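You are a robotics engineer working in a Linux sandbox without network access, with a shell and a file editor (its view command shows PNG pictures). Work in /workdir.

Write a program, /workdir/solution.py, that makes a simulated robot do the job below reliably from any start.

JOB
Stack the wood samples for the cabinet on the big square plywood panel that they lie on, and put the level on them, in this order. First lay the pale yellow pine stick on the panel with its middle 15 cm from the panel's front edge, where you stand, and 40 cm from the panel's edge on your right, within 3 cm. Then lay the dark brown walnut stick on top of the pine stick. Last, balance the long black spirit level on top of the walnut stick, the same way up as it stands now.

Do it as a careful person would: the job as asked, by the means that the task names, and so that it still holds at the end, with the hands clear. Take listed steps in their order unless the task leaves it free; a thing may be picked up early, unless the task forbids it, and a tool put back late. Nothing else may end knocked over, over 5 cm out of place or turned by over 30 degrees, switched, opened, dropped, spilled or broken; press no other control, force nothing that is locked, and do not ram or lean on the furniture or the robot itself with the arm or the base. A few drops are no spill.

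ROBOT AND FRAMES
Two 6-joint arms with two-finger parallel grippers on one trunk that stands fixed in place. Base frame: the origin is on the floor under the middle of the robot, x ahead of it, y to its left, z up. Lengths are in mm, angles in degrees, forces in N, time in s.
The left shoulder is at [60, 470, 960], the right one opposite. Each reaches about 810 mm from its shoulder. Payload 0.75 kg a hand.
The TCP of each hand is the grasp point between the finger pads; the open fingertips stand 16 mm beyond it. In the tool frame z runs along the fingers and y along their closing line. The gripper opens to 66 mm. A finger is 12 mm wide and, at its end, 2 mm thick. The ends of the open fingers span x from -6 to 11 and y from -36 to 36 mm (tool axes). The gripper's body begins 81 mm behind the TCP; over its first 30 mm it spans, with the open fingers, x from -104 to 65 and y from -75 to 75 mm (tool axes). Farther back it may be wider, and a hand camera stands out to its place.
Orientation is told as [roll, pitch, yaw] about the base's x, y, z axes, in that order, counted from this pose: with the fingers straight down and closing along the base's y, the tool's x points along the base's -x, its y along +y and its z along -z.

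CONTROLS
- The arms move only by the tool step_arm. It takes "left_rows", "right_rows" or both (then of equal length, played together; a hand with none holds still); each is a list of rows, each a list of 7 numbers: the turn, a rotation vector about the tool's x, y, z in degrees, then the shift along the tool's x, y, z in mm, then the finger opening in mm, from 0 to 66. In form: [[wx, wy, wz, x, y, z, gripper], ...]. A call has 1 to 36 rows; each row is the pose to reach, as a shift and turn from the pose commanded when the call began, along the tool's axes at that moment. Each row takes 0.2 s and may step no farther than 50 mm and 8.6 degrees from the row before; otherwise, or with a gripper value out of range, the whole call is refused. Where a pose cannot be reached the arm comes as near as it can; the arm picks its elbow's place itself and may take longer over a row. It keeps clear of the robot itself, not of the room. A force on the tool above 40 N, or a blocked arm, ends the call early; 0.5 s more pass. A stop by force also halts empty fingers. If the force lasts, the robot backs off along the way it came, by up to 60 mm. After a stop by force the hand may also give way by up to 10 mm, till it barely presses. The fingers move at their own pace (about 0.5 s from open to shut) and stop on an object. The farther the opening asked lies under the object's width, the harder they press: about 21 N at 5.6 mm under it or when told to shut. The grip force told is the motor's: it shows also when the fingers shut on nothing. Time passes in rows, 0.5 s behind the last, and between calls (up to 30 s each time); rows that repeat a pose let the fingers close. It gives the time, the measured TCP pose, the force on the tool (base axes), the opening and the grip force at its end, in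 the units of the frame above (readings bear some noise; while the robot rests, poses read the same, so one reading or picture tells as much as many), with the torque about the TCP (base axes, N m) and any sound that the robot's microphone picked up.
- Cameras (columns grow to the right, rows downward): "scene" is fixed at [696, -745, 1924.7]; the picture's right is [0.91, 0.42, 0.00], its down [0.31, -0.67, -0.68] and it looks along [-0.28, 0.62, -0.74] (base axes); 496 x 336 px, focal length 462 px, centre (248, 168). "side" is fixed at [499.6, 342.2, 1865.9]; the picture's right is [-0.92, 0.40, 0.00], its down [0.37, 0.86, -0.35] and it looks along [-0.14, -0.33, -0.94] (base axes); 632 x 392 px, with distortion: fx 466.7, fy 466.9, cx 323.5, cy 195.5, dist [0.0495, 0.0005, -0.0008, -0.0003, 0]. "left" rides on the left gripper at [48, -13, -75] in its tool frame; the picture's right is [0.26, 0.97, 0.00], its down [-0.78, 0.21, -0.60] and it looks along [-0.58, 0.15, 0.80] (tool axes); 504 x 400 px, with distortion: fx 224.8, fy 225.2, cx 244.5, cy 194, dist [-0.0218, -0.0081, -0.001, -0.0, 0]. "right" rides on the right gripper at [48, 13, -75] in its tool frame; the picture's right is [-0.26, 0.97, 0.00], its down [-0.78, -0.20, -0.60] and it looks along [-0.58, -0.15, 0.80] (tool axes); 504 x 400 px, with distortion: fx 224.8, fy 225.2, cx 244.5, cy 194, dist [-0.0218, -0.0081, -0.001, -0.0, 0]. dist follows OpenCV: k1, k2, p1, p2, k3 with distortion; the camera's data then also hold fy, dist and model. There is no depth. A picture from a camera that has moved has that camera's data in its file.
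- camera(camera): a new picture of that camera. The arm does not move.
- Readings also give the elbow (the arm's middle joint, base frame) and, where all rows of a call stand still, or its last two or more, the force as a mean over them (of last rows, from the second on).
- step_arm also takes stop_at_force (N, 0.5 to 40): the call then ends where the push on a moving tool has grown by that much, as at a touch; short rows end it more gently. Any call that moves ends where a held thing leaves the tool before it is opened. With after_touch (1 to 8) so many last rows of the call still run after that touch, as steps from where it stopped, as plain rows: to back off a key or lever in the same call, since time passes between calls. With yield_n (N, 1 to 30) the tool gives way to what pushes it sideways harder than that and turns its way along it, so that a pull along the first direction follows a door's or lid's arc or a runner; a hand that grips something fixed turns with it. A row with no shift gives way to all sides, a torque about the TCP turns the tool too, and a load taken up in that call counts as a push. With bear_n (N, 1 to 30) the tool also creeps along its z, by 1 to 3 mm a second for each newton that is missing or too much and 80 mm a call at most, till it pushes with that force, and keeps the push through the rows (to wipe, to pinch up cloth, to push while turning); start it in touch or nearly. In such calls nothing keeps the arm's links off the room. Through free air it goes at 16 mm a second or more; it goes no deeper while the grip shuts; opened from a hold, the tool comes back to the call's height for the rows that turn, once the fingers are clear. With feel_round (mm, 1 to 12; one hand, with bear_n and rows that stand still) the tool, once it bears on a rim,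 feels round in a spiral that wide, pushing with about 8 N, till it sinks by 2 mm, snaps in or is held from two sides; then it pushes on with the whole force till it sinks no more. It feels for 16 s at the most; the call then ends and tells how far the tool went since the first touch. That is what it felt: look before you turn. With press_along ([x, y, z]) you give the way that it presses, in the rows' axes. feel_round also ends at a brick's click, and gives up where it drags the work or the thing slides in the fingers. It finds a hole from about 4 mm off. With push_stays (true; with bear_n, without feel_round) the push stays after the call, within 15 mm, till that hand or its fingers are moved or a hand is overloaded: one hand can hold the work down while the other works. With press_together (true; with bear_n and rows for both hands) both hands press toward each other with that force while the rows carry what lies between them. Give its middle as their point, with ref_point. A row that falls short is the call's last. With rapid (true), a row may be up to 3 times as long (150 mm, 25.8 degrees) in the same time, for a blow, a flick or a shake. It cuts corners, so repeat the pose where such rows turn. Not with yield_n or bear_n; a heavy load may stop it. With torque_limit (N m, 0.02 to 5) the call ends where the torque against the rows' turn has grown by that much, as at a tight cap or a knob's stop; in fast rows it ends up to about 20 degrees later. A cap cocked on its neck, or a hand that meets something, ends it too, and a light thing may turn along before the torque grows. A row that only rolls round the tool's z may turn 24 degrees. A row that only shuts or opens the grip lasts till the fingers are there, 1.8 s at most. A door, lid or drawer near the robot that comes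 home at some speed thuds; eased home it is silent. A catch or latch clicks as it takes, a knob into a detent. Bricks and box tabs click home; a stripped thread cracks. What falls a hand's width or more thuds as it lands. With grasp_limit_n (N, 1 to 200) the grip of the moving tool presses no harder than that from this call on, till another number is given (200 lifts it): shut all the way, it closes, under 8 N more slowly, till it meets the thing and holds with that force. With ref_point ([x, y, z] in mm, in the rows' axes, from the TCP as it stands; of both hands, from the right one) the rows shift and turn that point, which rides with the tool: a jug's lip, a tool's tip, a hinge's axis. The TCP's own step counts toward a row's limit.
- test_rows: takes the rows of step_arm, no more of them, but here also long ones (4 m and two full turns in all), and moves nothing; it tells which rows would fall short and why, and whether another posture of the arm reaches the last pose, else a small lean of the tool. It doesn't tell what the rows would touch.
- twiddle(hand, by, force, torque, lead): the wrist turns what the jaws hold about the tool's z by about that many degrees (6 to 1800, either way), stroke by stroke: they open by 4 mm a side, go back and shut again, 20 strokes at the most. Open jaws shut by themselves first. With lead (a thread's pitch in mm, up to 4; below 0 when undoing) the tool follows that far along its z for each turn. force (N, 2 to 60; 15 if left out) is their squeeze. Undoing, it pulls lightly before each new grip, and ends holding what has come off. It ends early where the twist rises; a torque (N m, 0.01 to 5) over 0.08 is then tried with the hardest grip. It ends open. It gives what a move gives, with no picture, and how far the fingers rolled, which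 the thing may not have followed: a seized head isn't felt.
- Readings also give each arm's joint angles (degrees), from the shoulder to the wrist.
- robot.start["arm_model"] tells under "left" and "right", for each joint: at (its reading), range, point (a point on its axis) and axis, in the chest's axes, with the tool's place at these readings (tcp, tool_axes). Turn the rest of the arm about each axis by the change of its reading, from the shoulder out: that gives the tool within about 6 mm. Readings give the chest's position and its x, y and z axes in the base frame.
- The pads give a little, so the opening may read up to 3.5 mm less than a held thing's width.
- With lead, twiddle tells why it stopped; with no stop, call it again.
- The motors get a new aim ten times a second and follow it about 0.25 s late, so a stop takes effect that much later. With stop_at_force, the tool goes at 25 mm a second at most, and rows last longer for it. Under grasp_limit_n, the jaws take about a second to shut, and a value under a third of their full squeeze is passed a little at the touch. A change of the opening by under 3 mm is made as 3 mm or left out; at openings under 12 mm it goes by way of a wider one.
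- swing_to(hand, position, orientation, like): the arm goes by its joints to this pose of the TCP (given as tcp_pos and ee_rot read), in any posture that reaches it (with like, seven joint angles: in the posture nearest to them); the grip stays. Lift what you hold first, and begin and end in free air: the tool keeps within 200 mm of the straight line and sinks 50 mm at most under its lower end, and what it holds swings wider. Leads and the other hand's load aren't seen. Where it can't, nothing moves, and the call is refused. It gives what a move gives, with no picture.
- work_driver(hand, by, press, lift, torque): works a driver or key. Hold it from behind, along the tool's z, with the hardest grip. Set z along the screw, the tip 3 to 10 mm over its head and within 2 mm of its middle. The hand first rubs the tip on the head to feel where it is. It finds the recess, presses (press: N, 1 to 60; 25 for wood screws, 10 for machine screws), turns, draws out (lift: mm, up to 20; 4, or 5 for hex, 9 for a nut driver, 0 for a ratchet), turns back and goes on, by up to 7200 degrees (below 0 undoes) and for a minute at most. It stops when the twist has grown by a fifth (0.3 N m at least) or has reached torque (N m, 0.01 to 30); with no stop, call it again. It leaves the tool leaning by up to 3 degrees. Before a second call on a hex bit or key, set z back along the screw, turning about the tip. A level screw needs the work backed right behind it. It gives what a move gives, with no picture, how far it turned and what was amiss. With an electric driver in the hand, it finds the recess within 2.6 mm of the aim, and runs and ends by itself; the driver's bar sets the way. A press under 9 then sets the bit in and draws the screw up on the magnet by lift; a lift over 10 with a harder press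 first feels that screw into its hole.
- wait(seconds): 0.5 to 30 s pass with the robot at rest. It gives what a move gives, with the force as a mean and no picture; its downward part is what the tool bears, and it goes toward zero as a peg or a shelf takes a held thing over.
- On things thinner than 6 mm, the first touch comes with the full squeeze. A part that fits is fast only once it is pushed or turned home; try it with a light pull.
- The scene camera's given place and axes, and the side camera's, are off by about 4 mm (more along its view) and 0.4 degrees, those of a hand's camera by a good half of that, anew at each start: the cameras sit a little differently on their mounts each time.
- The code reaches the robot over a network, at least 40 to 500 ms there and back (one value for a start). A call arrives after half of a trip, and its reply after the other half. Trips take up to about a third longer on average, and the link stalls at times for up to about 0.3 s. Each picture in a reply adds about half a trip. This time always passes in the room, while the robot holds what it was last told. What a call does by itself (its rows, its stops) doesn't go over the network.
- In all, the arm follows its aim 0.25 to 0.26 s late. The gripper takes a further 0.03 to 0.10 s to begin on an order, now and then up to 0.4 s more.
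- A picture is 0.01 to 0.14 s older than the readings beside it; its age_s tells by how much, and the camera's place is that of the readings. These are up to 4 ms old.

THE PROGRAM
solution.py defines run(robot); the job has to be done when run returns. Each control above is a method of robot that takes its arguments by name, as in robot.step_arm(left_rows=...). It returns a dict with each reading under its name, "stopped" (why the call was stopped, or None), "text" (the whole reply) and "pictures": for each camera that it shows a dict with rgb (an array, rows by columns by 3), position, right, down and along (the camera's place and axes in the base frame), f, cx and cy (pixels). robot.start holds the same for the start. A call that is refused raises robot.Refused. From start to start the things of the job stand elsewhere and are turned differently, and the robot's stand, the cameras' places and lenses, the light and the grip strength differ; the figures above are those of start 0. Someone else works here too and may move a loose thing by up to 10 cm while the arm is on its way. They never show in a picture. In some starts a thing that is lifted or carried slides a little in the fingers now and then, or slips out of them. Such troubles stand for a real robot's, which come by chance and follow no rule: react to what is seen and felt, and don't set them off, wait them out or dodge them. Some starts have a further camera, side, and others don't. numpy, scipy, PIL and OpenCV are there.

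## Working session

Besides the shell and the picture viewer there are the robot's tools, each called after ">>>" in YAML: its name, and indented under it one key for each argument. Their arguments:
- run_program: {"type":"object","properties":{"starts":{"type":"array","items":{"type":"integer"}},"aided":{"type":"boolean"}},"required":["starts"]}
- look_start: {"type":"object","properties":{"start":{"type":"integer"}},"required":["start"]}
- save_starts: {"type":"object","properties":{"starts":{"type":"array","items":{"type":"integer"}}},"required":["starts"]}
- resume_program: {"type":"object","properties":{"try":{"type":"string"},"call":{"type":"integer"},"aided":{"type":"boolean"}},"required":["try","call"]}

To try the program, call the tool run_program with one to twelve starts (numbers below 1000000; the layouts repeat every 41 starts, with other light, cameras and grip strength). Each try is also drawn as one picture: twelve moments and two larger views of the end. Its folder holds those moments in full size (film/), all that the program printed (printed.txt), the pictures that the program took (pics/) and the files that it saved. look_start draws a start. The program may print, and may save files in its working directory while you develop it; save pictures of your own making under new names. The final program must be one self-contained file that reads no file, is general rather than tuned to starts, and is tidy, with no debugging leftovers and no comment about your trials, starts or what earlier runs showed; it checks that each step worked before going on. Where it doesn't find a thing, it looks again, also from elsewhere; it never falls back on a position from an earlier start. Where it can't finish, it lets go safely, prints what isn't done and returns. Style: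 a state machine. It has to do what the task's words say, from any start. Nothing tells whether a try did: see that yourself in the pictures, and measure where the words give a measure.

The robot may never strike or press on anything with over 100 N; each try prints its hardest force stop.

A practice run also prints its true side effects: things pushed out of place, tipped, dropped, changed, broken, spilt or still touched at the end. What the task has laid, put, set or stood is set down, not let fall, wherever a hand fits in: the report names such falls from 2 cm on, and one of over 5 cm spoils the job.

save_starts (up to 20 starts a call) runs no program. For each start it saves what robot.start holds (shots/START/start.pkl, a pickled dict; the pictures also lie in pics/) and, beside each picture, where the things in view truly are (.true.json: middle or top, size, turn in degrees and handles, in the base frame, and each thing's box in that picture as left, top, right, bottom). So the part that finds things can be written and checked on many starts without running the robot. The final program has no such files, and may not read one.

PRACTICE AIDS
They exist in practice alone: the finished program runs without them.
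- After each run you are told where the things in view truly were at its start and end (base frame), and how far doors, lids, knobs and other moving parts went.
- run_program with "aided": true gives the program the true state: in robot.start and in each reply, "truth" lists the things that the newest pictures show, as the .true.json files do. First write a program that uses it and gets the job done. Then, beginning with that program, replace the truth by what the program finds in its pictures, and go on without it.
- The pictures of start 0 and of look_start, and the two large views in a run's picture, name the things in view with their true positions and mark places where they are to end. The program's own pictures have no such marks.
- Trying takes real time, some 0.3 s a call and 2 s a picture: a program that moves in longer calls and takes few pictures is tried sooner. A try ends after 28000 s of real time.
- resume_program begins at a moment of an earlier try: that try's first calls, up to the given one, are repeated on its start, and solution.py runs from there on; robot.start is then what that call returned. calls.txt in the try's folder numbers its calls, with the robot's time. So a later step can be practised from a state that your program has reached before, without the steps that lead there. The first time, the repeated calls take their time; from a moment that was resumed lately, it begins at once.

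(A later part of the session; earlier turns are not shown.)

```bash
cd /workdir && cat src/c_arm.py src/d_world.py
```

```text
# ---------------------------------------------------------------- arms

SAFE_SPAN = 585.0  # from the shoulder to the wrist; the arm is straight at about 605


def tool_axes(heading, pitch=0.0):
    """Fingers down, leaning by pitch toward the heading."""
    return Rotation.from_euler("ZY", [heading, -pitch], degrees=True).as_matrix() @ FINGERS_DOWN


def heading_of(tool):
    return np.degrees(np.arctan2(-tool[..., 0, 1], tool[..., 1, 1]))


@functools.lru_cache(maxsize=None)
def gripper_points(opening):
    """Points all over the fingers and just under the gripper's body, in tool axes."""
    points = []
    for side in (-1, 1):
        tip, root, top = finger_corners(side, opening).reshape(3, 8, 3)[:, ::2]
        points += [tip + share * (root - tip) for share in (0, 0.15, 0.3, 0.5, 0.75, 1)] + [top]
    for xs, ys in ((np.linspace(-50, 40, 4), np.linspace(-75, 75, 7)), ((-104, -77, 65), (-40, -13, 13, 40))):
        points.append(list(itertools.product(xs, ys, (-73.0,))))
    return np.vstack(points)


class Arm:
    """One arm: its readings, how far the tool truly lies from them, and what it holds."""

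    def __init__(self, hand, start):
        self.hand = hand
        model = start["arm_model"][hand]
        joints = np.array(model["point"])
        self.shoulder = joints[1] + start["chest position"]
        self.upper = np.linalg.norm(joints[3] - joints[1])
        self.fore = np.linalg.norm(joints[5] - joints[3])
        self.tool_length = np.linalg.norm(model["tcp"] - joints[5])
        self.outward = np.sign(self.shoulder[1])
        self.parked = make_pose((*self.shoulder[:2] + (160, 130 * self.outward), PANEL_TOP + 220), tool_axes(0))
        self.error = np.zeros(6)
        self.doubt = np.linalg.inv(spread(9.0, 2.5))
        self.opening = FULL_OPENING
        self.held = None
        self.in_tool = None
        self.read(start)
        self.checked_at = self.reading
        self.camera_in_tool = inverse(self.reading) @ camera_pose(start["pictures"][hand])

    def read(self, reply):
        angles = Rotation.from_euler("xyz", reply[self.hand + "_ee_rot"], degrees=True)
        self.reading = make_pose(reply[self.hand + "_tcp_pos"], angles.as_matrix() @ FINGERS_DOWN)
        self.width = reply[self.hand + "_width"]
        self.lift_force = reply[self.hand + "_ft_force"][2]
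        self.elbow = np.array(reply[self.hand + "_elbow"])
        if self.held:
            self.held.pose = self.tool @ self.in_tool

    @property
    def tool(self):
        return nudged(self.reading, self.error)

    def reading_for(self, tool):
        """The reading at which the tool truly has this pose, as far as the arm reaches."""
        reading = make_pose(tool[:3, 3] - self.error[:3], turn(-self.error[3:]) @ tool[:3, :3])
        return self.pulled_in(reading, SAFE_SPAN + 7)

    def grips(self, thing):
        return -5 < self.width - thing.size[1] < 5

    def take_up(self, thing):
        """The fingers have shut on a thing, which has squared it up between their pads."""
        in_tool = inverse(self.tool) @ thing.pose
        across = in_tool[:3, 1]
        square = Rotation.align_vectors([(0, np.sign(across[1]), 0)], [across])[0].as_matrix()
        grasp_point = carry(inverse(in_tool), np.zeros(3)) * (1, 0, 1)
        self.in_tool = make_pose(np.zeros(3), square @ in_tool[:3, :3]) @ make_pose(-grasp_point)
        self.held = thing
        thing.pose = self.tool @ self.in_tool

    def prior(self):
        """What is known of the tool's true pose; the error drifts as the posture changes."""
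        moved = change_between(self.checked_at, self.reading)
        change = min(1.0, np.linalg.norm(moved[:3]) / 250 + np.linalg.norm(moved[3:]) / 120)
        return self.tool, np.linalg.inv(self.doubt + np.linalg.inv(spread(1 + 4 * change, 0.2 + 0.9 * change)))

    def wrist(self, tools):
        return tools[..., :3, 3] - self.tool_length * tools[..., :3, 2]

    def twist(self, tools):
        """Heading of the tool, counted from the direction in which the arm points."""
        out = self.wrist(tools) - self.shoulder
        return wrap(heading_of(tools) - np.degrees(np.arctan2(out[..., 1], out[..., 0])))

    def slack(self, tools):
        """By how much poses lie within reach and within the joints' ranges (mm; below 0: beyond)."""
        out = self.wrist(tools) - self.shoulder
        span, flat = np.linalg.norm(out, axis=-1), np.linalg.norm(out[..., :2], axis=-1)
        cosine = (span ** 2 + self.fore ** 2 - self.upper ** 2) / (2 * span * self.fore)
        slope = np.arctan2(out[..., 2], flat) - np.arccos(np.clip(cosine, -1, 1))
        fingers = tools[..., :3, 2]
        level = (out[..., :2] * fingers[..., :2]).sum(-1) / flat
        bend = np.degrees(np.arccos(np.clip(np.cos(slope) * level + np.sin(slope) * fingers[..., 2], -1, 1)))
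        return np.min([SAFE_SPAN - span, flat - 130, 3 * (124 - bend), 3 * (bend - 20),
                       3 * (140 - np.abs(self.twist(tools)))], 0)

    def pulled_in(self, tools, span=SAFE_SPAN):
        """The poses, drawn level toward the shoulder where the wrist would lie beyond this span."""
        out = self.wrist(tools) - self.shoulder
        flat = np.linalg.norm(out[..., :2], axis=-1, keepdims=True)
        allowed = np.sqrt(np.maximum(span ** 2 - out[..., 2:] ** 2, 0))
        tools = tools.copy()
        tools[..., :2, 3] -= out[..., :2] * np.maximum(1 - allowed / flat, 0)
        return tools

    def between(self, start, end, step, angle):
        """Poses from start (left out) to end, turning the way round that the wrist allows."""
        swing = wrap(heading_of(end) - heading_of(start))
        swing += 360 * np.round((self.twist(end) - self.twist(start) - swing) / 360)
        rest = turn_of((turn(swing * UP) @ start[:3, :3]).T @ end[:3, :3])
        shift = end[:3, 3] - start[:3, 3]
        count = int(np.ceil(max(np.linalg.norm(shift) / step, (abs(swing) + np.linalg.norm(rest)) / angle, 1)))
        shares = np.arange(1, count + 1)[:, None] / count
        poses = np.tile(np.eye(4), (count, 1, 1))
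        poses[:, :3, 3] = start[:3, 3] + shares * shift
        poses[:, :3, :3] = turn(shares * swing * UP) @ start[:3, :3] @ turn(shares * rest)
        return poses

    def through(self, start, waypoints, step, angle):
        return np.vstack([self.between(a, b, step, angle) for a, b in zip([start, *waypoints], waypoints)])

    def hulls(self, with_links):
        """Convex pieces that together enclose the arm."""
        pieces = [carry(self.tool, finger_corners(side, self.width)) for side in (-1, 1)]
        if with_links:
            pieces += [carry(self.tool, box_corners(low, high)) for low, high in (
                ((-50, -78, -130), (35, 78, -75)), ((-108, -35, -145), (65, 35, -70)),
                ((-35, -35, -230), (35, 35, -110)))]
            for a, b in ((self.shoulder, self.elbow), (self.elbow, self.wrist(self.tool))):
                pieces.append(np.vstack([box_corners(end - 38, end + 38) for end in (a, b)]))
        return pieces


class Upset(Exception):
    """A step did not go as planned; the robot has to make itself safe and look again."""


class Body:
    """The robot: moves the arms to true poses and takes pictures."""

    def __init__(self, robot):
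        self.robot = robot
        self.arms = {hand: Arm(hand, robot.start) for hand in HANDS}
        self.fixed_cameras = [name for name in robot.start["pictures"] if name not in HANDS]
        self.first_views = [View(name, robot.start["pictures"][name], np.eye(4)) for name in self.fixed_cameras]

    def play(self, arm, poses, rests=1):
        """Play true poses in one call.  The rows count from where the tool is, so that each call
        makes up for what the soft joints have left of the last."""
        steps = [inverse(arm.reading) @ arm.reading_for(pose) for pose in [*poses] + [poses[-1]] * rests]
        rows = [[float(value) for value in (*turn_of(step[:3, :3]), *step[:3, 3], arm.opening)] for step in steps]
        try:
            reply = self.robot.step_arm(**{arm.hand + "_rows": rows})
        except self.robot.Refused as refusal:
            raise Upset(f"a move of the {arm.hand} arm was refused: {refusal}") from None
        for each in self.arms.values():
            each.read(reply)
        if reply["stopped"]:
            raise Upset(f"the {arm.hand} arm stopped: {reply['stopped']}")
        if any("out of reach" in key for key in reply) and self.miss(arm, poses[-1]) > 25:
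            raise Upset(f"the {arm.hand} arm could not reach where it was sent")

    def move(self, arm, waypoints, step=25.0, angle=5.0):
        for stretch in split(arm.through(arm.tool, waypoints, step, angle), 12):
            self.play(arm, stretch)

    def miss(self, arm, target):
        """How far the tool is from a pose; a degree counts as 2.5 mm."""
        left = change_between(arm.reading, arm.reading_for(target))
        return max(np.linalg.norm(left[:3]), 2.5 * np.linalg.norm(left[3:]))

    def settle(self, arm, target, tolerance=2.5, tries=3):
        for _ in range(tries):
            if self.miss(arm, target) > tolerance:
                self.move(arm, [target], 10.0, 3.0)

    def rise(self, arm, z, step=15.0):
        """Go straight up till the tool really is at this height."""
        target = at_height(arm.tool, z + 3)
        for _ in range(4):
            if arm.tool[2, 3] < z - 3:
                self.move(arm, [target], step)

    def grip(self, arm, opening):
        arm.opening = opening
        self.play(arm, [arm.tool], rests=3)

    def view(self, name):
        picture = self.robot.camera(camera=name)["pictures"][name]
        if name not in HANDS:
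            return View(name, picture, np.eye(4))
        arm = self.arms[name]
        view = View(name, picture, arm.camera_in_tool)
        arm.reading = view.told
        return view


# ---------------------------------------------------------------- what is where

LOW_OBSTACLE, TALL_OBSTACLE = 45.0, 72.0
MAP_HEIGHTS = (2, 15, 45)
WELL_SEEN = 0.65  # share of an outline that a picture shows if the thing is there


def resting(pose, shift, angle):
    """Prior for a thing that lies flat at a known height."""
    return pose, spread((shift, shift, 0.1), (0.05, 0.05, angle))


class World:
    """Keeps track of the things, the panel, and the errors of the cameras and arms."""

    def __init__(self, body):
        self.body = body
        self.things = {}
        self.panel = None
        self.corner_seen = False
        self.mounts = {}
        self.whites = {}
        self.obstacles = np.zeros(GRID.shape[:2], np.float32)
        self.in_sight, self.ever_seen, self.ever_free = np.zeros((3, *GRID.shape[:2]), bool)
        self.taken = np.zeros((len(MAP_HEIGHTS), *GRID.shape[:2]), bool)
        self.first_views = [self.prepare(view) for view in body.first_views]

    @property
    def goal(self):
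        return carry(self.panel.pose, np.array([*GOAL_ON_PANEL, 0.0]))

    @property
    def complete(self):
        return len(self.things) == len(ORDER) and bool(self.mounts)

    def everything(self):
        return [*self.things.values(), self.panel]

    def prepare(self, view):
        own = self.body.arms.get(view.name)
        view.mount = own.tool if own else self.mounts.get(view.name, view.told)
        for arm in self.body.arms.values():
            for hull in arm.hulls(with_links=arm is not own):
                view.hide(hull, 3)
        view.classify(self.things.values(), self.whites.get(view.name, (150, 140, 130)))
        self.whites[view.name] = view.white
        return view

    def take(self, names):
        return [self.prepare(view) for view in [self.body.view(name) for name in names]]

    def camera_prior(self, view):
        if view.name in HANDS:
            return self.body.arms[view.name].prior()
        if view.name in self.mounts:
            return self.mounts[view.name], spread(0.05, 0.005)
        return view.told, spread((2, 2, 3), 0.35, view.told[:3, :3])

    def aim(self, view):
        arm = self.body.arms[view.name]
        aim_camera(view, [thing for thing in self.everything() if thing is not arm.held], arm.prior()[1])

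    def adopt(self, view, covariances):
        arm = self.body.arms[view.name]
        arm.error = change_between(arm.reading, view.mount)
        arm.doubt, arm.checked_at = covariances[view.name], arm.reading

    def match(self, views, thing):
        """How many outline points of a thing the views should show, and the share that they do."""
        due, found = sum((agreement(view, thing, self.everything()) for view in views), np.zeros(2))
        return due, found / max(due, 1.0)

    def covered(self, thing):
        return any(other.lies_on(thing) for other in self.things.values())

    def credit(self, views, thing):
        """How well the views bear a thing out (0 to 1).  What lies under another shows little."""
        if any(vacated(view, thing, self.everything()) > 10 for view in views):
            return 0.0
        due, share = self.match(views, thing)
        if thing.name == "level":
            share += 0.2 * min(filter(None, (vial_vote(view, thing) for view in views)), default=0)
        return max(share, WELL_SEEN) if self.covered(thing) or due < 12 else share

    def refine(self, views):
        priors = {view.name: self.camera_prior(view) for view in views}
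        priors |= {name: resting(thing.pose, *((2, 1) if self.covered(thing) else (10, 4)))
                   for name, thing in self.things.items()}
        priors["panel"] = resting(self.panel.pose, *((0.3, 0.05) if self.mounts else (20, 3)))
        return fit(views, self.everything(), priors, (6, 6, 3, 3, 2.5))

    def places_for(self, views, name):
        """Where a thing may be: on the panel, on others or under one; the pine on either face."""
        length, width, height = SIZES[name]
        sizes, feet = [SIZES[name]], {PANEL_TOP}
        others = [thing for thing in self.things.values() if thing.name != name]
        stacked = PANEL_TOP + sum(SIZES[lower][2] for lower in ORDER[:ORDER.index(name)])
        if self.mounts:
            sizes += [(length, height, width)] * (name == "pine")
            feet |= {round(foot) for foot in [stacked] + [other.top for other in others]}
        for size in sizes:
            for foot in feet:
                score, thing = search_thing(views, name, size, foot)
                if score > 0.4 and self.match(views, thing)[0] > 12:
                    yield thing
            for other, foot in itertools.product(others, {PANEL_TOP, stacked}):
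                if abs(other.bottom - foot - size[2]) < 3:
                    yield Thing(name, np.array(size), at_height(other.pose, foot + size[2] / 2))

    def find(self, views, name):
        """Put the thing at the place that the views bear out best; forget it if they bear out none."""
        known = self.things
        found = [(self.credit(views, known[name]) + 0.1, known[name])] if name in known else []
        for thing in list(self.places_for(views, name)):
            self.things = {key: other.at(other.pose) for key, other in known.items()} | {name: thing}
            self.refine(views)
            found.append((self.credit(views, thing), thing))
        credit, thing = max(found, key=lambda entry: entry[0], default=(0.0, None))
        self.things = {key: other for key, other in (known | {name: thing}).items() if key != name or credit > 0.6}

    def survey(self, arm=None):
        """Find the panel and the things with the fixed cameras, and with this arm's camera."""
        views = self.take(self.body.fixed_cameras + ([arm.hand] if arm else []))
        if arm and self.panel:
            self.aim(views[-1])
        if not self.corner_seen:
            self.panel = search_panel(views)
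        self.refine(views)
        for name in 2 * ORDER[::-1]:
            if name not in self.things or self.credit(views, self.things[name]) < WELL_SEEN:
                self.find(views, name)
        covariances = self.refine(views)
        self.corner_seen = self.corner_seen or self.shows_corner(views)
        if len(self.things) == len(ORDER):
            if self.first_views:  # before the arms were parked, they hid other parts of the panel
                for first, view in zip(self.first_views, views):
                    first.mount = view.mount
                self.note_ground(self.first_views)
                self.first_views = []
            self.note_ground(views)
            self.map_obstacles()
            if self.corner_seen and len(views) > 1:
                self.mounts |= {view.name: view.mount for view in views if view.name not in HANDS}
        if arm:
            self.adopt(views[-1], covariances)

    def shows_corner(self, views):
        """Whether the views show enough of both the panel's front edge and its right edge."""
        counts = np.zeros(2)
        for view in views:
            points, pixels, normals, _ = outline(view, self.panel, self.everything())
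            on_panel = carry(inverse(self.panel.pose), points[on_edge(view, "panel", pixels, normals)])
            counts += np.sum(on_panel[:, :2] > 1, 0)
        return counts[0] >= 4 and counts[1] >= 12

    def note_ground(self, views):
        """Note the places that no view shows bare, at several heights.  What is hidden stays as last seen."""
        for view in views:
            for thing in self.things.values():
                view.hide(thing.corners(), 2)
            view.fill_patches()
        bare = np.array([plan_view(views, "panel", (PANEL_TOP + height,), np.max) for height in MAP_HEIGHTS])
        free = np.logical_or.accumulate(bare > 0.4)
        self.taken = np.where(np.logical_or.accumulate(bare >= 0), ~free, self.taken)
        self.in_sight = (bare[0] >= 0) | (footprints(self.things.values(), 60) > 0)
        self.ever_seen |= self.in_sight
        self.ever_free |= free[1]

    def map_obstacles(self):
        """Map how high whatever else stands on the panel.  Anything may stand where no camera has looked."""
        on_panel = carry(inverse(self.panel.pose), np.dstack([GRID, np.zeros(GRID.shape[:2])]))[..., :2]
        within = np.all((on_panel > 20) & (on_panel < PANEL_SIDE - 20), -1)
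        shadows = self.ever_free & (footprints(self.things.values(), 65) > 0)
        taken = self.taken & within & ~shadows & (footprints(self.things.values(), 12) == 0)
        low, tall = np.zeros((2, *GRID.shape[:2]), bool)
        for patch in patches(taken[1]):
            low |= patch
            if np.ptp(GRID[patch][:, 1]) > 250:  # boards lie across the panel, and may go on out of sight
                low |= on_panel[..., 0] > np.percentile(on_panel[patch, 0], 1)
        for patch in patches(within & ~self.ever_seen):
            tall |= patch
        tall |= low & taken[2]
        self.obstacles = np.maximum(LOW_OBSTACLE * low, TALL_OBSTACLE * tall).astype(np.float32)

    def follow_slide(self, view):
        """If the hand's camera shows the held thing lower in the fingers than it was, take that over."""
        arm = self.body.arms[view.name]
        expected = view.mount @ arm.in_tool
        found = []
        for guess in (0, 10, 20, 30):
            thing = arm.held.at(raised(expected, -guess))
            priors = {view.name: (view.mount, spread(0.01, 0.001)),
                      thing.name: (thing.pose, spread((3, 2, 7), (0.7, 3, 1), expected[:3, :3]))}
            fit([view], [thing], priors, (12, 6, 3, 2.5))
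            due, shown = agreement(view, thing, [])
            drop = expected[2, 3] - thing.middle[2]
            found.append((shown / max(due, 20) - abs(drop) / 200, drop, thing.pose))
        score, drop, pose = max(found, key=lambda entry: entry[0])
        arm.held.pose = pose if drop > 4 and score > 0.45 else expected
        arm.in_tool = inverse(view.mount) @ arm.held.pose

    def watch(self, arm):
        self.follow_slide(*self.take([arm.hand]))

    def look(self, arm, sought, fixed=True):
        """Find the arm's true pose among the things, and the pose of the thing that it seeks or holds.

        Returns the names of the things that are not where they were.
        """
        views = self.take([arm.hand] + (self.body.fixed_cameras if fixed else []))
        priors = {view.name: self.camera_prior(view) for view in views}
        priors |= {name: resting(thing.pose, 2, 0.7) for name, thing in self.things.items()}
        priors["panel"] = resting(self.panel.pose, 0.3, 0.05)
        self.aim(views[0])
        grips = []
        if arm.held:
            self.follow_slide(views[0])
            priors[sought.name] = (sought.pose, spread(100, 50))
            grips = [(arm.hand, sought.name, arm.in_tool, spread((3, 2, 3), (0.7, 1.5, 1), sought.pose[:3, :3]))]
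        covariances = fit(views, self.everything(), priors, grips=grips)
        moved = [name for name, thing in self.things.items()
                 if self.is_gone(views if thing is sought else views[1:], thing)]
        if not moved:
            self.adopt(views[0], covariances)
            if arm.held:
                arm.in_tool = inverse(arm.tool) @ sought.pose
        return moved

    def is_gone(self, views, thing):
        fixed = [view for view in views if view.name not in HANDS]
        due, share = self.match(views, thing)
        return ((due > 25 and share < 0.35 and not self.covered(thing))
                or any(vacated(view, thing, self.everything()) > 14 for view in fixed))
```

```bash
cd /workdir && cat src/e_plan.py
```

```text
# ---------------------------------------------------------------- planning

GRASP_DEPTH = {"pine": 13.0, "walnut": 5.0, "level": 13.0}  # of the grasp point, under the thing's top
FINGERTIP_DROP = 19.0  # of the fingertips' lowest corner, under the grasp point
ROLLS = np.array([0.0, -14.0, 14.0, -28.0, 28.0, -41.0, 41.0])  # a rolled grasp reaches farther; only for dragging
LIFT_COST, DRAG_COST = 1.0, 0.9
HEADROOM = 40.0  # under a carried thing
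GOAL_TOLERANCE = 15.0
SPOTS = flat_pose(*np.meshgrid(np.arange(290, 700, 35), np.arange(-850, 700, 50), 0.0, np.arange(0, 360, 15),
                               indexing="ij")).reshape(-1, 2, 12, 4, 4)


def hover_height(thing):
    """How far over its grasp the tool has to be for the fingertips to clear the thing."""
    return GRASP_DEPTH[thing.name] + FINGERTIP_DROP + 8


def rolled(roll):
    return make_pose(np.zeros(3), turn([roll, 0, 0]))


class Holds:
    """The ways to hold a thing: with which arm, how far from its middle, and how pitched."""

    def __init__(self, thing, arms):
        end = thing.size[0] / 2 - 30
        ways = [(shift, pitch, True) for shift in (0, -18, 18, -36) for pitch in (0, 12, 24, 34)]
        ways += [(shift, pitch, False) for shift in (-end, -0.5 * end - 15) for pitch in (0, 18, 34)]
        table = list(itertools.product(arms.values(), ways))
        height = thing.size[2] / 2 - GRASP_DEPTH[thing.name]
        self.hover = make_pose(UP * hover_height(thing))
        self.arms = [arm for arm, _ in table]
        self.tools = np.array([make_pose((shift, 0, height), tool_axes(0, pitch)) for _, (shift, pitch, _) in table])
        self.lift_costs = np.array([LIFT_COST + abs(shift) / 200 + (pitch / 60) ** 2 if lifts else np.inf
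                                    for _, (shift, pitch, lifts) in table])
        self.drag_costs = np.array([DRAG_COST + (pitch / 70) ** 2 for _, (_, pitch, _) in table])
        self.spots = SPOTS.copy()
        self.spots[..., 2, 3] = PANEL_TOP + thing.size[2] / 2
        self.spot_costs = self.reach_costs(self.spots, 12.0)

    def reach_costs(self, poses, margin=0.0):
        """What reaching each hold costs with the thing at each pose; holds come last."""
        slack = np.stack([arm.slack(poses @ (self.hover @ tool)) for arm, tool in zip(self.arms, self.tools)], -1)
        return np.where(slack > margin, 0.3 * ramp(slack, 50, 0) ** 2, np.inf)


@dataclass(eq=False)
class Move:
    """Take a thing from where it is to a target pose."""
    thing: Thing
    arm: Arm
    hold: np.ndarray  # the tool's pose in the thing's axes
    roll: float
    target: np.ndarray
    dragged: bool
    cost: float
    support: str = None  # the name of the thing that it is to lie on
    opening: float = FULL_OPENING
    release_opening: float = FULL_OPENING
    travel_z: float = 0.0  # of the thing's middle, while it is carried

    def grasp(self, pose, above=0.0):
        return pose @ rolled(self.roll) @ raised(self.hold, above)


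class Surroundings:
    """What a thing and the hand that moves it must keep clear of."""

    def __init__(self, fixed, others, leeway=0.0):
        self.tight, self.roomy = (np.maximum(heights, footprints(others, max(margin, 3 + leeway)))
                                  for margin, heights in fixed)

    def clear(self, points, roomy=False, headroom=0.0):
        """Whether each set of points passes over everything that stands on the panel."""
        heights = look_up(self.roomy if roomy else self.tight, points)
        return np.all((heights == 0) | (points[..., 2] > PANEL_TOP + heights + headroom), -1)

    def opening_for(self, thing, tool):
        """How wide the fingers may open round the thing here, and what a tight place costs."""
        for room, roomy, cost in ((30, True, 0.0), (30, False, 0.4), (18, False, 1.0)):
            opening = min(FULL_OPENING, thing.size[1] + room)
            if self.clear(carry(tool, gripper_points(opening)), roomy):
                return opening, cost
        return FULL_OPENING, np.inf


def layers_done(things, goal):
    """How many things, from the pine up, lie as they should."""
    pine, walnut, level = (things[name] for name in ORDER)
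    checks = [np.linalg.norm(pine.middle[:2] - goal[:2]) < GOAL_TOLERANCE and pine.top < PANEL_TOP + 55]
    for upper, lower in ((walnut, pine), (level, walnut)):
        along, across, _ = upper.offset_on(lower)
        checks.append(upper.lies_on(lower) and abs(along) < 30 and abs(across) < 0.33 * lower.size[1])
    return (checks + [False]).index(False)


class Planner:
    """Searches for the cheapest sequence of moves that builds the stack.

    The stack may have any heading.  Things that are in the way, or that no hand can take straight to
    the stack, are first lifted or dragged to another spot.
    """

    def __init__(self, world):
        self.world = world
        self.arms = world.body.arms
        self.holds = {}
        self.fixed = self.values = None
        self.leeway = 0.0  # extra room for the move in question
        self.moves_left = 0  # of the last plan

    def prepare(self):
        heights = self.world.obstacles.copy()
        for arm in self.arms.values():
            heights[np.linalg.norm(GRID - arm.shoulder[:2], axis=-1) < 120] = 500
        self.fixed = [(margin, cv2.dilate(heights, disc(cells))) for margin, cells in ((3.0, 3), (12.0, 7))]
        self.values = {}

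    def holds_of(self, thing):
        key = (thing.name, *thing.size)
        if key not in self.holds:
            self.holds[key] = Holds(thing, self.arms)
        return self.holds[key]

    def surroundings(self, things, *left_out):
        return Surroundings(self.fixed, [thing for name, thing in things.items() if name not in left_out], self.leeway)

    def stack(self, things, done, yaw):
        """All things as they are to lie in the end."""
        stack = {name: things[name] for name in ORDER[:done]}
        below = things[ORDER[done - 1]] if done else None
        for name in ORDER[done:]:
            place = (*below.middle[:2], below.top) if below else self.world.goal
            below = stack[name] = things[name].at(raised(flat_pose(*place, yaw), things[name].size[2] / 2))
        return stack

    def on_panel(self, thing, poses):
        ends = carry(inverse(self.world.panel.pose) @ poses, np.array([[-0.3], [0.3]]) * thing.size * (1, 0, 0))
        return np.all((ends[..., :2] > 25) & (ends[..., :2] < PANEL_SIDE - 25), (-1, -2))

    def onward_costs(self, thing, target):
        """What it costs at least to finish with a thing: once it is in each hold, and from each spot."""
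        key = (thing.name, *np.round(target[:3, 3]), round(yaw_of(target)))
        if key not in self.values:
            holds = self.holds_of(thing)
            reach = holds.spot_costs + np.where(self.on_panel(thing, holds.spots), 0, np.inf)[..., None]
            direct = holds.lift_costs + holds.reach_costs(np.array([target, target @ END_FOR_END])).min(0)
            held = direct
            for _ in range(3):
                spot = (reach + held).min((1, 3))
                via = (reach + spot[:, None, :, None]).min((0, 1, 2)) + holds.drag_costs
                held = np.minimum(direct, via)
            self.values[key] = direct, via, spot
        return self.values[key]

    def source_costs(self, thing):
        """What each hold costs where the thing lies: by end, roll and hold."""
        poses = np.array([[thing.pose @ end @ rolled(roll) for roll in ROLLS] for end in (np.eye(4), END_FOR_END)])
        return self.holds_of(thing).reach_costs(poses) + (np.abs(ROLLS)[:, None] / 32) ** 2

    def estimates(self, things, done, yaw):
        """For each thing still to be stacked, a guess at its cost as it lies, and if it is moved first."""
        stack = self.stack(things, done, yaw)
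        guesses = {}
        for index, name in list(enumerate(ORDER))[done:]:
            direct, via, _ = self.onward_costs(things[name], stack[name].pose)
            source = self.source_costs(things[name])
            site = footprints([stack[other] for other in ORDER[done:index]], 10)
            in_way = look_up(site, carry(things[name].pose, things[name].underside())).any()
            moved = (source + via).min()
            guesses[name] = (moved if in_way else min(moved, (source[:, 0] + direct).min()), moved)
        return guesses

    def complete(self, move, around, at_target):
        """Check a move against what is in the way, and fill in its openings, height and cost."""
        thing, arm = move.thing, move.arm
        start, end = move.grasp(thing.pose), move.target @ move.hold
        move.opening, tight_start = around.opening_for(thing, start)
        move.release_opening, tight_end = at_target.opening_for(thing, end)
        move.cost += tight_start + tight_end
        if not np.isfinite(move.cost):
            return False
        if move.dragged:
            tools = arm.between(start, end, 10, 2)
            return (arm.slack(tools).min() > 0 and around.clear(carry(tools, gripper_points(thing.size[1]))).all()
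                    and around.clear(carry(tools @ inverse(move.hold), thing.underside())).all())
        body = np.vstack([carry(inverse(move.hold), thing.underside()), gripper_points(thing.size[1])])
        for rise in np.arange(0, 90, 15):
            move.travel_z = max(thing.middle[2], move.target[2, 3]) + HEADROOM + 2 + rise
            up, over = (at_height(pose, move.travel_z) @ move.hold for pose in (thing.pose, move.target))
            across = arm.pulled_in(arm.between(up, over, 20, 3))
            ends = arm.pulled_in(np.vstack([arm.between(start, up, 10, 3), arm.between(end, over, 10, 3)]))
            if (arm.slack(across).min() > -1 and around.clear(carry(across, body), True, HEADROOM).all()
                    and around.clear(carry(ends, body)).all()):
                move.cost += rise / 300
                return True
        return False

    def travel_cost(self, start, ends):
        turned = np.abs(wrap(yaw_of(ends) - yaw_of(start)))
        return np.linalg.norm(ends[..., :2, 3] - start[..., :2, 3], axis=-1) / 2500 + turned / 500

    def stacking(self, things, done, yaw):
        """The best move that lays the next thing on the stack, as a list of one or none."""
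        name = ORDER[done]
        thing, target = things[name], self.stack(things, done, yaw)[name].pose
        around, at_target = self.surroundings(things, name), self.surroundings(things, name, *ORDER[:done])
        if not at_target.clear(carry(target, thing.underside()), True, 12):
            return []
        holds = self.holds_of(thing)
        starts, ends = (np.array([pose, pose @ END_FOR_END]) for pose in (thing.pose, target))
        costs = (holds.reach_costs(starts)[:, None] + holds.reach_costs(ends, self.leeway) + holds.lift_costs
                 + self.travel_cost(starts[:, None], ends)[..., None])
        found = []
        for first, last, hold in zip(*np.unravel_index(np.argsort(costs, None), costs.shape)):
            if costs[first, last, hold] >= min([move.cost for move in found] + [np.inf]):
                break
            move = Move(thing.at(starts[first]), holds.arms[hold], holds.tools[hold], 0.0, ends[last], False,
                        costs[first, last, hold], ORDER[done - 1] if done else None)
            if self.complete(move, around, at_target):
                found.append(move)
        return sorted(found, key=lambda move: move.cost)[:1]

    def shifting(self, things, done, yaw, name):
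        """A few good moves that take a thing to another spot on the panel."""
        thing, holds, stack = things[name], self.holds_of(things[name]), self.stack(things, done, yaw)
        around = self.surroundings(things, name)
        site = [stack[other] for other in ORDER[done:ORDER.index(name)]]
        kept_free = Surroundings(self.fixed, [other for other in things.values() if other is not thing] + site)
        spots = holds.spots[:, 0]
        onward = self.onward_costs(thing, stack[name].pose)[2].copy()
        near = np.isfinite(onward)
        onward[near] += (np.where(kept_free.clear(carry(spots[near], thing.underside(10)), True), 0, np.inf)
                         + 0.3 * ~kept_free.clear(carry(spots[near], thing.underside(32)), True)
                         + 0.8 * ~look_up(self.world.in_sight, carry(spots[near], thing.underside())).all(-1))
        usable = np.broadcast_to(np.isfinite(onward)[:, None], holds.spots.shape[:3])
        spots, reach = holds.spots[usable], holds.spot_costs[usable]
        onward = np.broadcast_to(onward[:, None], usable.shape)[usable]
        starts = np.array([thing.pose, thing.pose @ END_FOR_END])
        travel = self.travel_cost(starts[:, None], spots)
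        travel[travel < 0.012] = np.inf  # it lies there already
        source = self.source_costs(thing)
        for index in zip(*np.nonzero(np.isfinite(source))):
            tool = starts[index[0]] @ rolled(ROLLS[index[1]]) @ holds.tools[index[2]]
            source[index] += np.where(np.isfinite(around.opening_for(thing, tool)[1]), 0, np.inf)
        moves = []
        for dragged in (True, False) if thing.bottom < PANEL_TOP + 5 else (False,):
            first = source.min(1) + holds.drag_costs if dragged else source[:, 0] + holds.lift_costs
            costs = first[:, None] + reach + travel[..., None]
            best = costs.argmin(2)
            totals = costs.min(2) + onward
            ends, places = np.unravel_index(np.argsort(totals, None)[:np.isfinite(totals).sum()], totals.shape)
            if dragged:
                smooth = self.slides(thing, starts[ends], spots[places], holds.tools[best[ends, places], 0, 3], around)
                ends, places = ends[smooth], places[smooth]
            found = []
            for end, place in list(zip(ends, places))[:150]:
                if len(found) < 2 and all(self.travel_cost(move.target, spots[place]) > 0.08 for move in found):
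                    hold = best[end, place]
                    roll = ROLLS[source[end, :, hold].argmin()] if dragged else 0.0
                    move = Move(thing.at(starts[end]), holds.arms[hold], holds.tools[hold], roll, spots[place],
                                dragged, costs[end, place, hold])
                    if self.complete(move, around, around):
                        found.append(move)
            moves += found
        return moves

    def slides(self, thing, starts, ends, shifts, around):
        """Which drags, each gripped at its shift from the middle, keep well clear and on the panel."""
        swing = wrap(yaw_of(ends) - yaw_of(starts))
        grips = [poses[:, :3, 3] + shifts[:, None] * poses[:, :3, 0] for poses in (starts, ends)]
        good = np.abs(swing) < 95
        for share in np.linspace(0.08, 0.92, 11):
            poses = flat_pose(*(grips[0] + share * (grips[1] - grips[0]))[good].T,
                              yaw_of(starts[good]) + share * swing[good])
            poses[:, :3, 3] -= shifts[good, None] * poses[:, :3, 0]
            swept = carry(poses, thing.underside(6 * min(1.0, 3 * share)))
            good[good] = around.clear(swept, True) & self.on_panel(thing, poses)
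        return good

    def search(self, leeway, patience):
        """The moves that finish the job, or None.  All but the first have this much room to spare."""
        things = dict(self.world.things)
        done = layers_done(things, self.world.goal)
        queue, serial = [], itertools.count()

        def offer(things, done, yaw, moves):
            spent = sum(move.cost for move in moves)
            guesses = self.estimates(things, done, yaw)
            ahead = sum(as_it_lies for as_it_lies, _ in guesses.values())
            if np.isfinite(ahead):
                extras = {name: moved - as_it_lies + 0.01 for name, (as_it_lies, moved) in guesses.items()}
                for name, extra in ({None: 0.0} | extras).items():
                    if np.isfinite(extra):
                        rank = spent + 1.3 * (ahead + extra)
                        heapq.heappush(queue, (rank, next(serial), things, done, yaw, moves, name))

        if done:
            offer(things, done, yaw_of(things[ORDER[done - 1]].pose), [])
        for yaw in range(0, 180, 10):
            if not done or abs(wrap(yaw - yaw_of(things["pine"].pose), 180)) > 7:
                offer(things, 0, yaw, [])
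        for _ in range(patience):
            if not queue:
                break
            *_, things, done, yaw, moves, name = heapq.heappop(queue)
            if done == len(ORDER):
                return moves
            thing = things[name or ORDER[done]]
            if any(other.lies_on(thing) for other in things.values()):
                continue
            self.leeway = leeway if moves else 0.0
            for move in self.shifting(things, done, yaw, name) if name else self.stacking(things, done, yaw):
                offer(things | {thing.name: thing.at(move.target)}, done + (name is None), yaw, moves + [move])
        return None

    def plan(self):
        """The moves that finish the job, or None.

        Things never land quite as planned, so a plan should leave room; it may use that room up
        where it would otherwise grow longer than the last plan.
        """
        self.prepare()
        plans = []
        for leeway, patience in ((7.0, 500), (3.0, 500), (0.0, 2000)):
            plans += filter(None, [self.search(leeway, patience)])
            if plans and (len(plans[-1]) <= self.moves_left or not self.moves_left):
                break
        best = min(plans, key=len, default=None)
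        self.moves_left = len(best) - 1 if best else 0
        return best
```

```bash
cd /workdir && cat src/f_job.py
```

```text
# ---------------------------------------------------------------- the job

MAX_MOVES, MAX_UPSETS, MAX_NEW_GRIPS = 30, 15, 3
LOOK_HEIGHT = 75.0  # of the tool over its grasp, for the first look
HOVER_GAP = 16.0  # between a held thing and its place, while it is lined up
PRESSING = 8.5  # upward force on the tool that friction in the joints does not account for
LOOKOUTS = (("right", 260, 450, 25), ("left", 300, 400, 35), ("right", 350, 300, 50), ("right", 230, 520, -15),
            ("left", 260, 470, 0))  # hand, x, y outward, heading inward
STEPS = ("the pine stick does not lie at its place on the panel", "the walnut stick does not lie on the pine stick",
         "the level does not rest on the walnut stick")


class State(Enum):
    SURVEY = auto()
    SEARCH = auto()
    PLAN = auto()
    APPROACH = auto()
    GRASP = auto()
    DRAG = auto()
    LIFT = auto()
    CARRY = auto()
    LINE_UP = auto()
    SET_DOWN = auto()
    RELEASE = auto()
    RECOVER = auto()
    GIVE_UP = auto()
    END = auto()


class Job:
    """The state machine.  Each state has a method of its name, which returns the next state."""

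    def __init__(self, robot):
        self.body = Body(robot)
        self.world = World(self.body)
        self.planner = Planner(self.world)
        self.move = None
        self.origin = None  # where a lifted thing can be put back
        self.moves = self.upsets = self.searches = self.new_grips = 0
        self.trouble = "the things did not stay where they were put"

    def run(self):
        state = State.SURVEY
        while state is not State.END:
            state = self.step(state)

    def step(self, state):
        try:
            return getattr(self, state.name.lower())()
        except Upset as upset:
            self.trouble = str(upset)
            self.upsets += 1
            return State.RECOVER if self.upsets <= MAX_UPSETS + 3 else State.GIVE_UP

    # Helpers

    @property
    def arm(self):
        return self.move.arm

    @property
    def clear_height(self):
        """A height of the tool at which the fingers pass over everything."""
        return max([PANEL_TOP + TALL_OBSTACLE] + [thing.top for thing in self.world.things.values()]) + 60

    def park(self, arm):
        if self.body.miss(arm, arm.parked) > 40:
            self.body.rise(arm, self.clear_height)
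            self.body.move(arm, [arm.parked], 40, 8)

    def look(self, fixed=True):
        moved = self.world.look(self.arm, self.move.thing, fixed)
        if moved:
            raise Upset(f"the {moved[0]} was not where it had been")

    def check_grip(self):
        if not self.arm.grips(self.move.thing):
            raise Upset(f"the {self.move.thing.name} is not in the fingers")

    def target(self):
        """Where the held thing is to lie, going by where its support has last been seen."""
        move = self.move
        if not move.support:
            return move.target
        support = self.world.things[move.support]
        yaw = yaw_of(move.target) + wrap(yaw_of(support.pose) - yaw_of(move.target), 180)
        return flat_pose(*support.middle[:2], support.top + move.thing.size[2] / 2, yaw)

    def hoist(self, shortfall=0.0):
        """Rise till all of the held thing is at its travelling height, however it sits in the fingers."""
        thing = self.move.thing
        lacking = self.move.travel_z - thing.size[2] / 2 - thing.bottom
        if lacking > shortfall:
            self.body.rise(self.arm, self.arm.tool[2, 3] + lacking)
            self.check_grip()

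    def carry_over_target(self):
        """Carry the held thing a stretch at a time, and see after each whether it has slid."""
        arm, height = self.arm, self.move.travel_z
        path = arm.between(arm.tool, at_height(self.target(), height) @ inverse(arm.in_tool), 20, 3) @ arm.in_tool
        for stretch in split(path, 5):
            self.hoist(8.0)
            self.body.move(arm, [at_height(stretch[-1], height) @ inverse(arm.in_tool)], 20, 3)
            self.check_grip()
            self.world.watch(arm)

    def tool_over_target(self, gap):
        return raised(self.target() @ inverse(self.arm.in_tool), gap)

    def off_target(self):
        """The held thing's shift and turn from its target, in the target's axes."""
        return change_between(np.eye(4), inverse(self.target()) @ self.move.thing.pose)

    def misfit(self):
        """How badly the held thing is lined up over its target; under 1 is good."""
        along, across, gap, *angles = self.off_target()
        allowed = 3.0 if self.move.support else 6.0
        return max(abs(across) / allowed, abs(along) / 8, gap / (HOVER_GAP + 10), np.linalg.norm(angles) / allowed)

    # States

    def survey(self):
        for arm in self.body.arms.values():
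            self.park(arm)
        self.world.survey()
        return State.PLAN

    def search(self):
        """Look over the panel with a hand camera, from another place each time."""
        if self.searches >= 2 * len(LOOKOUTS):
            return State.GIVE_UP
        hand, x, y, heading = LOOKOUTS[self.searches % len(LOOKOUTS)]
        self.searches += 1
        arm = self.body.arms[hand]
        lookout = make_pose((x, y * arm.outward, PANEL_TOP + 290), tool_axes(-heading * arm.outward, 12))
        self.body.move(arm, [lookout], 40, 8)
        self.world.survey(arm)
        self.park(arm)
        return State.PLAN

    def plan(self):
        if not self.world.complete:
            self.trouble = "not all of the things and the panel's corner could be found"
            return State.SEARCH
        if layers_done(self.world.things, self.world.goal) == len(ORDER):
            return State.END
        if self.moves >= MAX_MOVES or self.upsets >= MAX_UPSETS:
            return State.GIVE_UP
        moves = self.planner.plan()
        if not moves:
            self.trouble = "no way was found to bring the things to the stack"
            return State.SEARCH
        self.move = moves[0]
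        self.origin = None if self.move.dragged else self.move.thing.pose
        self.moves += 1
        self.searches = 0
        self.world.things[self.move.thing.name] = self.move.thing
        return State.APPROACH

    def approach(self):
        move, arm, thing = self.move, self.arm, self.move.thing
        arm.opening = move.opening
        high = move.grasp(thing.pose, LOOK_HEIGHT)
        self.body.move(arm, [at_height(high, max(self.clear_height, high[2, 3]) + 15), high], 40, 8)
        self.look()
        hover = move.grasp(thing.pose, hover_height(thing))
        self.body.move(arm, [hover], 15)
        self.body.settle(arm, hover, 4.0)
        self.look(fixed=False)
        self.body.settle(arm, move.grasp(thing.pose, hover_height(thing)), 4.0)
        return State.GRASP

    def grasp(self):
        move, arm, thing = self.move, self.arm, self.move.thing
        grasp = move.grasp(thing.pose)
        self.body.move(arm, [move.grasp(thing.pose, 12)], 10)
        self.body.move(arm, [grasp], 5)
        self.body.settle(arm, grasp)
        if self.body.miss(arm, grasp) > 10:
            raise Upset(f"the fingers did not get round the {thing.name}")
        self.body.grip(arm, 0.0)
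        self.check_grip()
        arm.take_up(thing)
        return State.DRAG if move.dragged else State.LIFT

    def drag(self):
        """Slide the thing over the panel, easing it up a little so as not to press on it."""
        arm = self.arm
        height = arm.tool[2, 3] + 3
        for stretch in split(arm.between(arm.tool, self.move.target @ self.move.hold, 10, 2), 4):
            self.body.move(arm, [at_height(stretch[-1], height)], 10, 2)
            self.check_grip()
            if arm.lift_force > PRESSING:
                height = max(height, arm.tool[2, 3] + 5)
        self.body.settle(arm, at_height(stretch[-1], height), 8.0, 2)
        return State.SET_DOWN

    def lift(self):
        thing = self.move.thing
        self.hoist()
        self.look()
        over_top = inverse(self.arm.in_tool)[2, 3] - thing.size[2] / 2
        if over_top > 6 and self.new_grips < MAX_NEW_GRIPS:
            self.new_grips += 1
            raise Upset(f"the {thing.name} slid down to the fingertips")
        return State.CARRY

    def carry(self):
        self.carry_over_target()
        return State.LINE_UP

    def line_up(self):
        for _ in range(4):
            self.look()
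            if self.misfit() < 1:
                return State.SET_DOWN
            for _ in range(6):
                if self.misfit() > 0.7:
                    gap = np.clip(self.off_target()[2], 9.0, HOVER_GAP)
                    self.body.move(self.arm, [self.tool_over_target(gap)], 10, 3)
            self.check_grip()
        if self.misfit() > 2.5:
            raise Upset(f"the {self.move.thing.name} could not be lined up with its place")
        return State.SET_DOWN

    def set_down(self):
        """Lower the thing in short steps till the arm no longer follows them.

        Friction alone can stall the arm for a while, so a long stall is needed where neither the
        force nor the height tells of a touch.
        """
        arm, lag = self.arm, 0.0
        for _ in range(60):
            gap, height = self.off_target()[2], arm.tool[2, 3]
            if lag >= (2.5 if gap < 12 and arm.lift_force > PRESSING else 14 if gap < 5 else 45):
                return State.RELEASE
            if gap < -16:
                break
            over = self.tool_over_target(gap) if gap > 7 else arm.tool
            self.body.play(arm, [make_pose(over[:3, 3] - 4 * UP, arm.tool[:3, :3])], rests=2)
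            self.check_grip()
            sunk = height - arm.tool[2, 3]
            lag = 0.0 if sunk > 2.5 else lag + 4 - max(sunk, 0)
        raise Upset(f"the {self.move.thing.name} did not come to rest on its place")

    def release(self):
        move, arm, thing = self.move, self.arm, self.move.thing
        arm.held = None
        thing.pose = flat_pose(*thing.middle[:2], self.target()[2, 3], yaw_of(thing.pose))
        self.body.grip(arm, move.release_opening)
        self.body.rise(arm, arm.tool[2, 3] + hover_height(thing), 8.0)
        return State.SURVEY

    def recover(self):
        """Put a thing that is still held back where it was, else right where it is, and look again."""
        if not self.move:
            return State.SURVEY
        move, arm, thing = self.move, self.arm, self.move.thing
        if not (arm.held and arm.grips(thing)):
            arm.held = None
            self.body.grip(arm, move.opening)
            return State.SURVEY
        origin, self.origin, move.support = self.origin, None, None
        if origin is None:
            move.target = flat_pose(*thing.middle[:2], PANEL_TOP + thing.size[2] / 2, yaw_of(thing.pose))
            return State.SET_DOWN
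        move.target = origin
        if np.linalg.norm(self.off_target()[:2]) > 20 or abs(self.off_target()[5]) > 6:
            self.carry_over_target()
        self.body.move(arm, [self.tool_over_target(HOVER_GAP + 8)], 10, 3)
        return State.LINE_UP

    def give_up(self):
        for arm in self.body.arms.values():
            with contextlib.suppress(Upset):
                if arm.held:
                    self.body.grip(arm, self.move.opening)
                self.park(arm)
        done = layers_done(self.world.things, self.world.goal) if self.world.complete else 0
        print(f"Not done: {'; '.join(STEPS[done:])}. The last trouble was that {self.trouble}.")
        return State.END


def run(robot):
    Job(robot).run()
```

```bash
cd /workdir && ls; ls runs | tail -30; cat build.sh; cat devrun.py; cat summ.py; cat rec.py
```

```text
_mod.py
bench.py
build.sh
colstat.py
data.py
dev.py
devrun.py
dump.py
dump2.py
exp1.py
exp2.py
gaps.py
lib0.py
mont.py
pics
plot.py
reach.py
rec.py
replay.py
runs
seg.py
shots
solution.py
src
start0
summ.py
t1.py
t10.py
t11.py
t12.py
t13.py
t14.py
t15.py
t16.py
t17.py
t18.py
t19.py
t2.py
t20.py
t21.py
t22.py
t23.py
t24.py
t3.py
t4.py
t5.py
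t6.py
t7.py
t8.py
t9.py
v
012_start24
012_start25
012_start26
012_start27
012_start28
012_start29
013_start41
013_start42
013_start43
013_start44
013_start45
013_start46
013_start47
013_start48
013_start49
013_start50
013_start51
013_start52
014_start53
014_start54
014_start55
014_start56
014_start57
014_start58
014_start59
014_start60
014_start61
014_start62
014_start63
014_start64
#!/bin/bash
# usage: build.sh dev|noside|final
cd /workdir
case $1 in
 final) cat src/[a-y]_*.py > solution.py;;
 noside) (cat src/[a-y]_*.py rec.py; echo "NO_SIDE=True"; cat devrun.py) > solution.py;;
 *) (cat src/[a-y]_*.py rec.py; echo "NO_SIDE=False"; cat devrun.py) > solution.py;;
esac
python -c "import solution"


def _describe(m):
    return '%s %s %s s%d p%d r%d o%d/%d (%d,%d,%d)->(%d,%d,%d) z%d c%.1f'%(m.thing.name,m.arm.hand[0].upper(),'drag' if m.dragged else 'lift',m.hold[0,3],round(np.degrees(np.arccos(-m.hold[2,2]))),m.roll,m.opening,m.release_opening,*m.thing.middle[:2],yaw_of(m.thing.pose),*m.target[:2,3],yaw_of(m.target),max(0,m.travel_z-m.thing.middle[2]),m.cost)
def _things(w):
    return ' '.join('%s(%.0f,%.0f,%.0f|%.1f)'%(n[0],*t.middle,yaw_of(t.pose)) for n,t in w.things.items())
def _truth(robot):
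    if not robot.truth: return ''
    return ' TRUTH '+' '.join('%s(%.0f,%.0f,%.0f|%.1f t%.1f)'%(x['name'].split()[-1][0] if 'level' in x['name'] else x['name'][0],*x['centre'],x['yaw']+(90 if 'pine' in x['name'] else 0),x.get('tilt',0)) for x in robot.truth if any(k in x['name'] for k in ('pine','walnut','level')))
def run(robot):
    import time, traceback
    robot=Recorder(robot); note=robot.note
    if NO_SIDE: robot.start=dict(robot.start); robot.start['pictures']={k:v for k,v in robot.start['pictures'].items() if k!='side'}
    job=Job(robot); w=job.world; snaps=[]
    note('cameras',job.body.fixed_cameras)
    def wrap_method(obj,name,after):
        f=getattr(obj,name)
        def g(*a,**k):
            t0=time.process_time(); n0=len(robot.log)
            if name in ('look','survey'): snaps.append((name,n0,[getattr(x,'hand',getattr(x,'name',x)) for x in a],k,_snapshot(w)))
            r=f(*a,**k); after(r,time.process_time()-t0,*a); return r
        setattr(obj,name,g)
    def after_look(r,dt,arm,*a):
        note(f' LOOK[{len(snaps)-1}] {dt:.1f}s',r,'err',arm.error,'sd',np.sqrt(arm.doubt.diagonal()),_things(w),_truth(robot))
        if arm.held: note('      off',job.off_target(),'in hand',change_between(job.move.hold,inverse(arm.in_tool)))
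    wrap_method(w,'look',after_look)
    wrap_method(w,'watch',lambda r,dt,arm: note(f' WATCH {dt:.1f}s off',job.off_target(),'in hand',change_between(job.move.hold,inverse(arm.in_tool)),_truth(robot)))
    wrap_method(w,'survey',lambda r,dt,*a: note(f' SURVEY[{len(snaps)-1}] {dt:.1f}s corner',w.corner_seen,'goal',w.goal[:2],_things(w),_truth(robot)))
    wrap_method(job.planner,'plan',lambda r,dt: note(f' PLAN {dt:.1f}s\n    '+'\n    '.join(_describe(m) for m in r or [])))
    step=job.step
    def traced(state):
        n=job.upsets; extra=''
        if job.move and job.arm.held: extra=job.off_target()
        note(state.name,extra); r=step(state)
        if job.upsets>n: note('UPSET',job.trouble)
        return r
    job.step=traced
    try: job.run()
    except Exception: note('CRASH',traceback.format_exc()); print('CRASH')
    finally:
        note('END moves',job.moves,'upsets',job.upsets); robot.save(); _pickle.dump(snaps,open('snaps.pkl','wb'))
def _snapshot(w):
    return dict(things={n:(t.size.copy(),t.pose.copy()) for n,t in w.things.items()},panel=None if w.panel is None else w.panel.pose.copy(),corner_seen=w.corner_seen,mounts=dict(w.mounts),
        arms={h:{k:(v.name if isinstance(v,Thing) else v) for k,v in vars(a).items()} for h,a in w.body.arms.items()})
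import sys,glob,re
for d in sorted(glob.glob(f'runs/{sys.argv[1]}*')):
    L=open(d+'/trace.txt').read().split('\n'); print('==',d,L[0])
    for i,l in enumerate(L):
        if l.startswith(' PLAN'): print(l,L[i+1])
        elif l.startswith(('UPSET','END','CRASH','SEARCH','GIVE')): print(f'{i}:',l)
        elif l.startswith('RELEASE') and 'r' in sys.argv: print('      ',l)


import pickle as _pickle
np.set_printoptions(precision=1, suppress=True, linewidth=220, floatmode='fixed')
class Recorder:
    def __init__(s, robot):
        s.r = robot; s.start = robot.start; s.Refused = robot.Refused; s.log = [('start', {}, robot.start)]; s.f = open('trace.txt', 'w'); s.truth = None; s.known = {}
    def note(s, *a):
        print(*a, file=s.f, flush=True)
    def __getattr__(s, name):
        def call(**k):
            r = getattr(s.r, name)(**k); s.log.append((name, k, r))
            if 'truth' in r:
                s.known.update({t['name']: t for t in r['truth']}); s.truth = list(s.known.values())
            if name == 'step_arm':
                h = 'left' if 'left_rows' in k else 'right'; rows = k[h + '_rows']
                s.note(f"   #{len(s.log)-1} t{r['time_s']:.0f} {h[0]} n{len(rows)} g{rows[-1][6]:.0f}", r[h + '_tcp_pos'], r[h + '_ee_rot'], 'F', r[h + '_ft_force'], 'w', r[h + '_width'], r[h + '_grasp_force'], r['stopped'] or '', [v for kk, v in r.items() if 'reach' in kk] or '', [v for kk, v in r.items() if 'sound' in kk or 'hear' in kk] or '')
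            return r
        return call
    def save(s):
        _pickle.dump(s.log, open('log.pkl', 'wb'))
```

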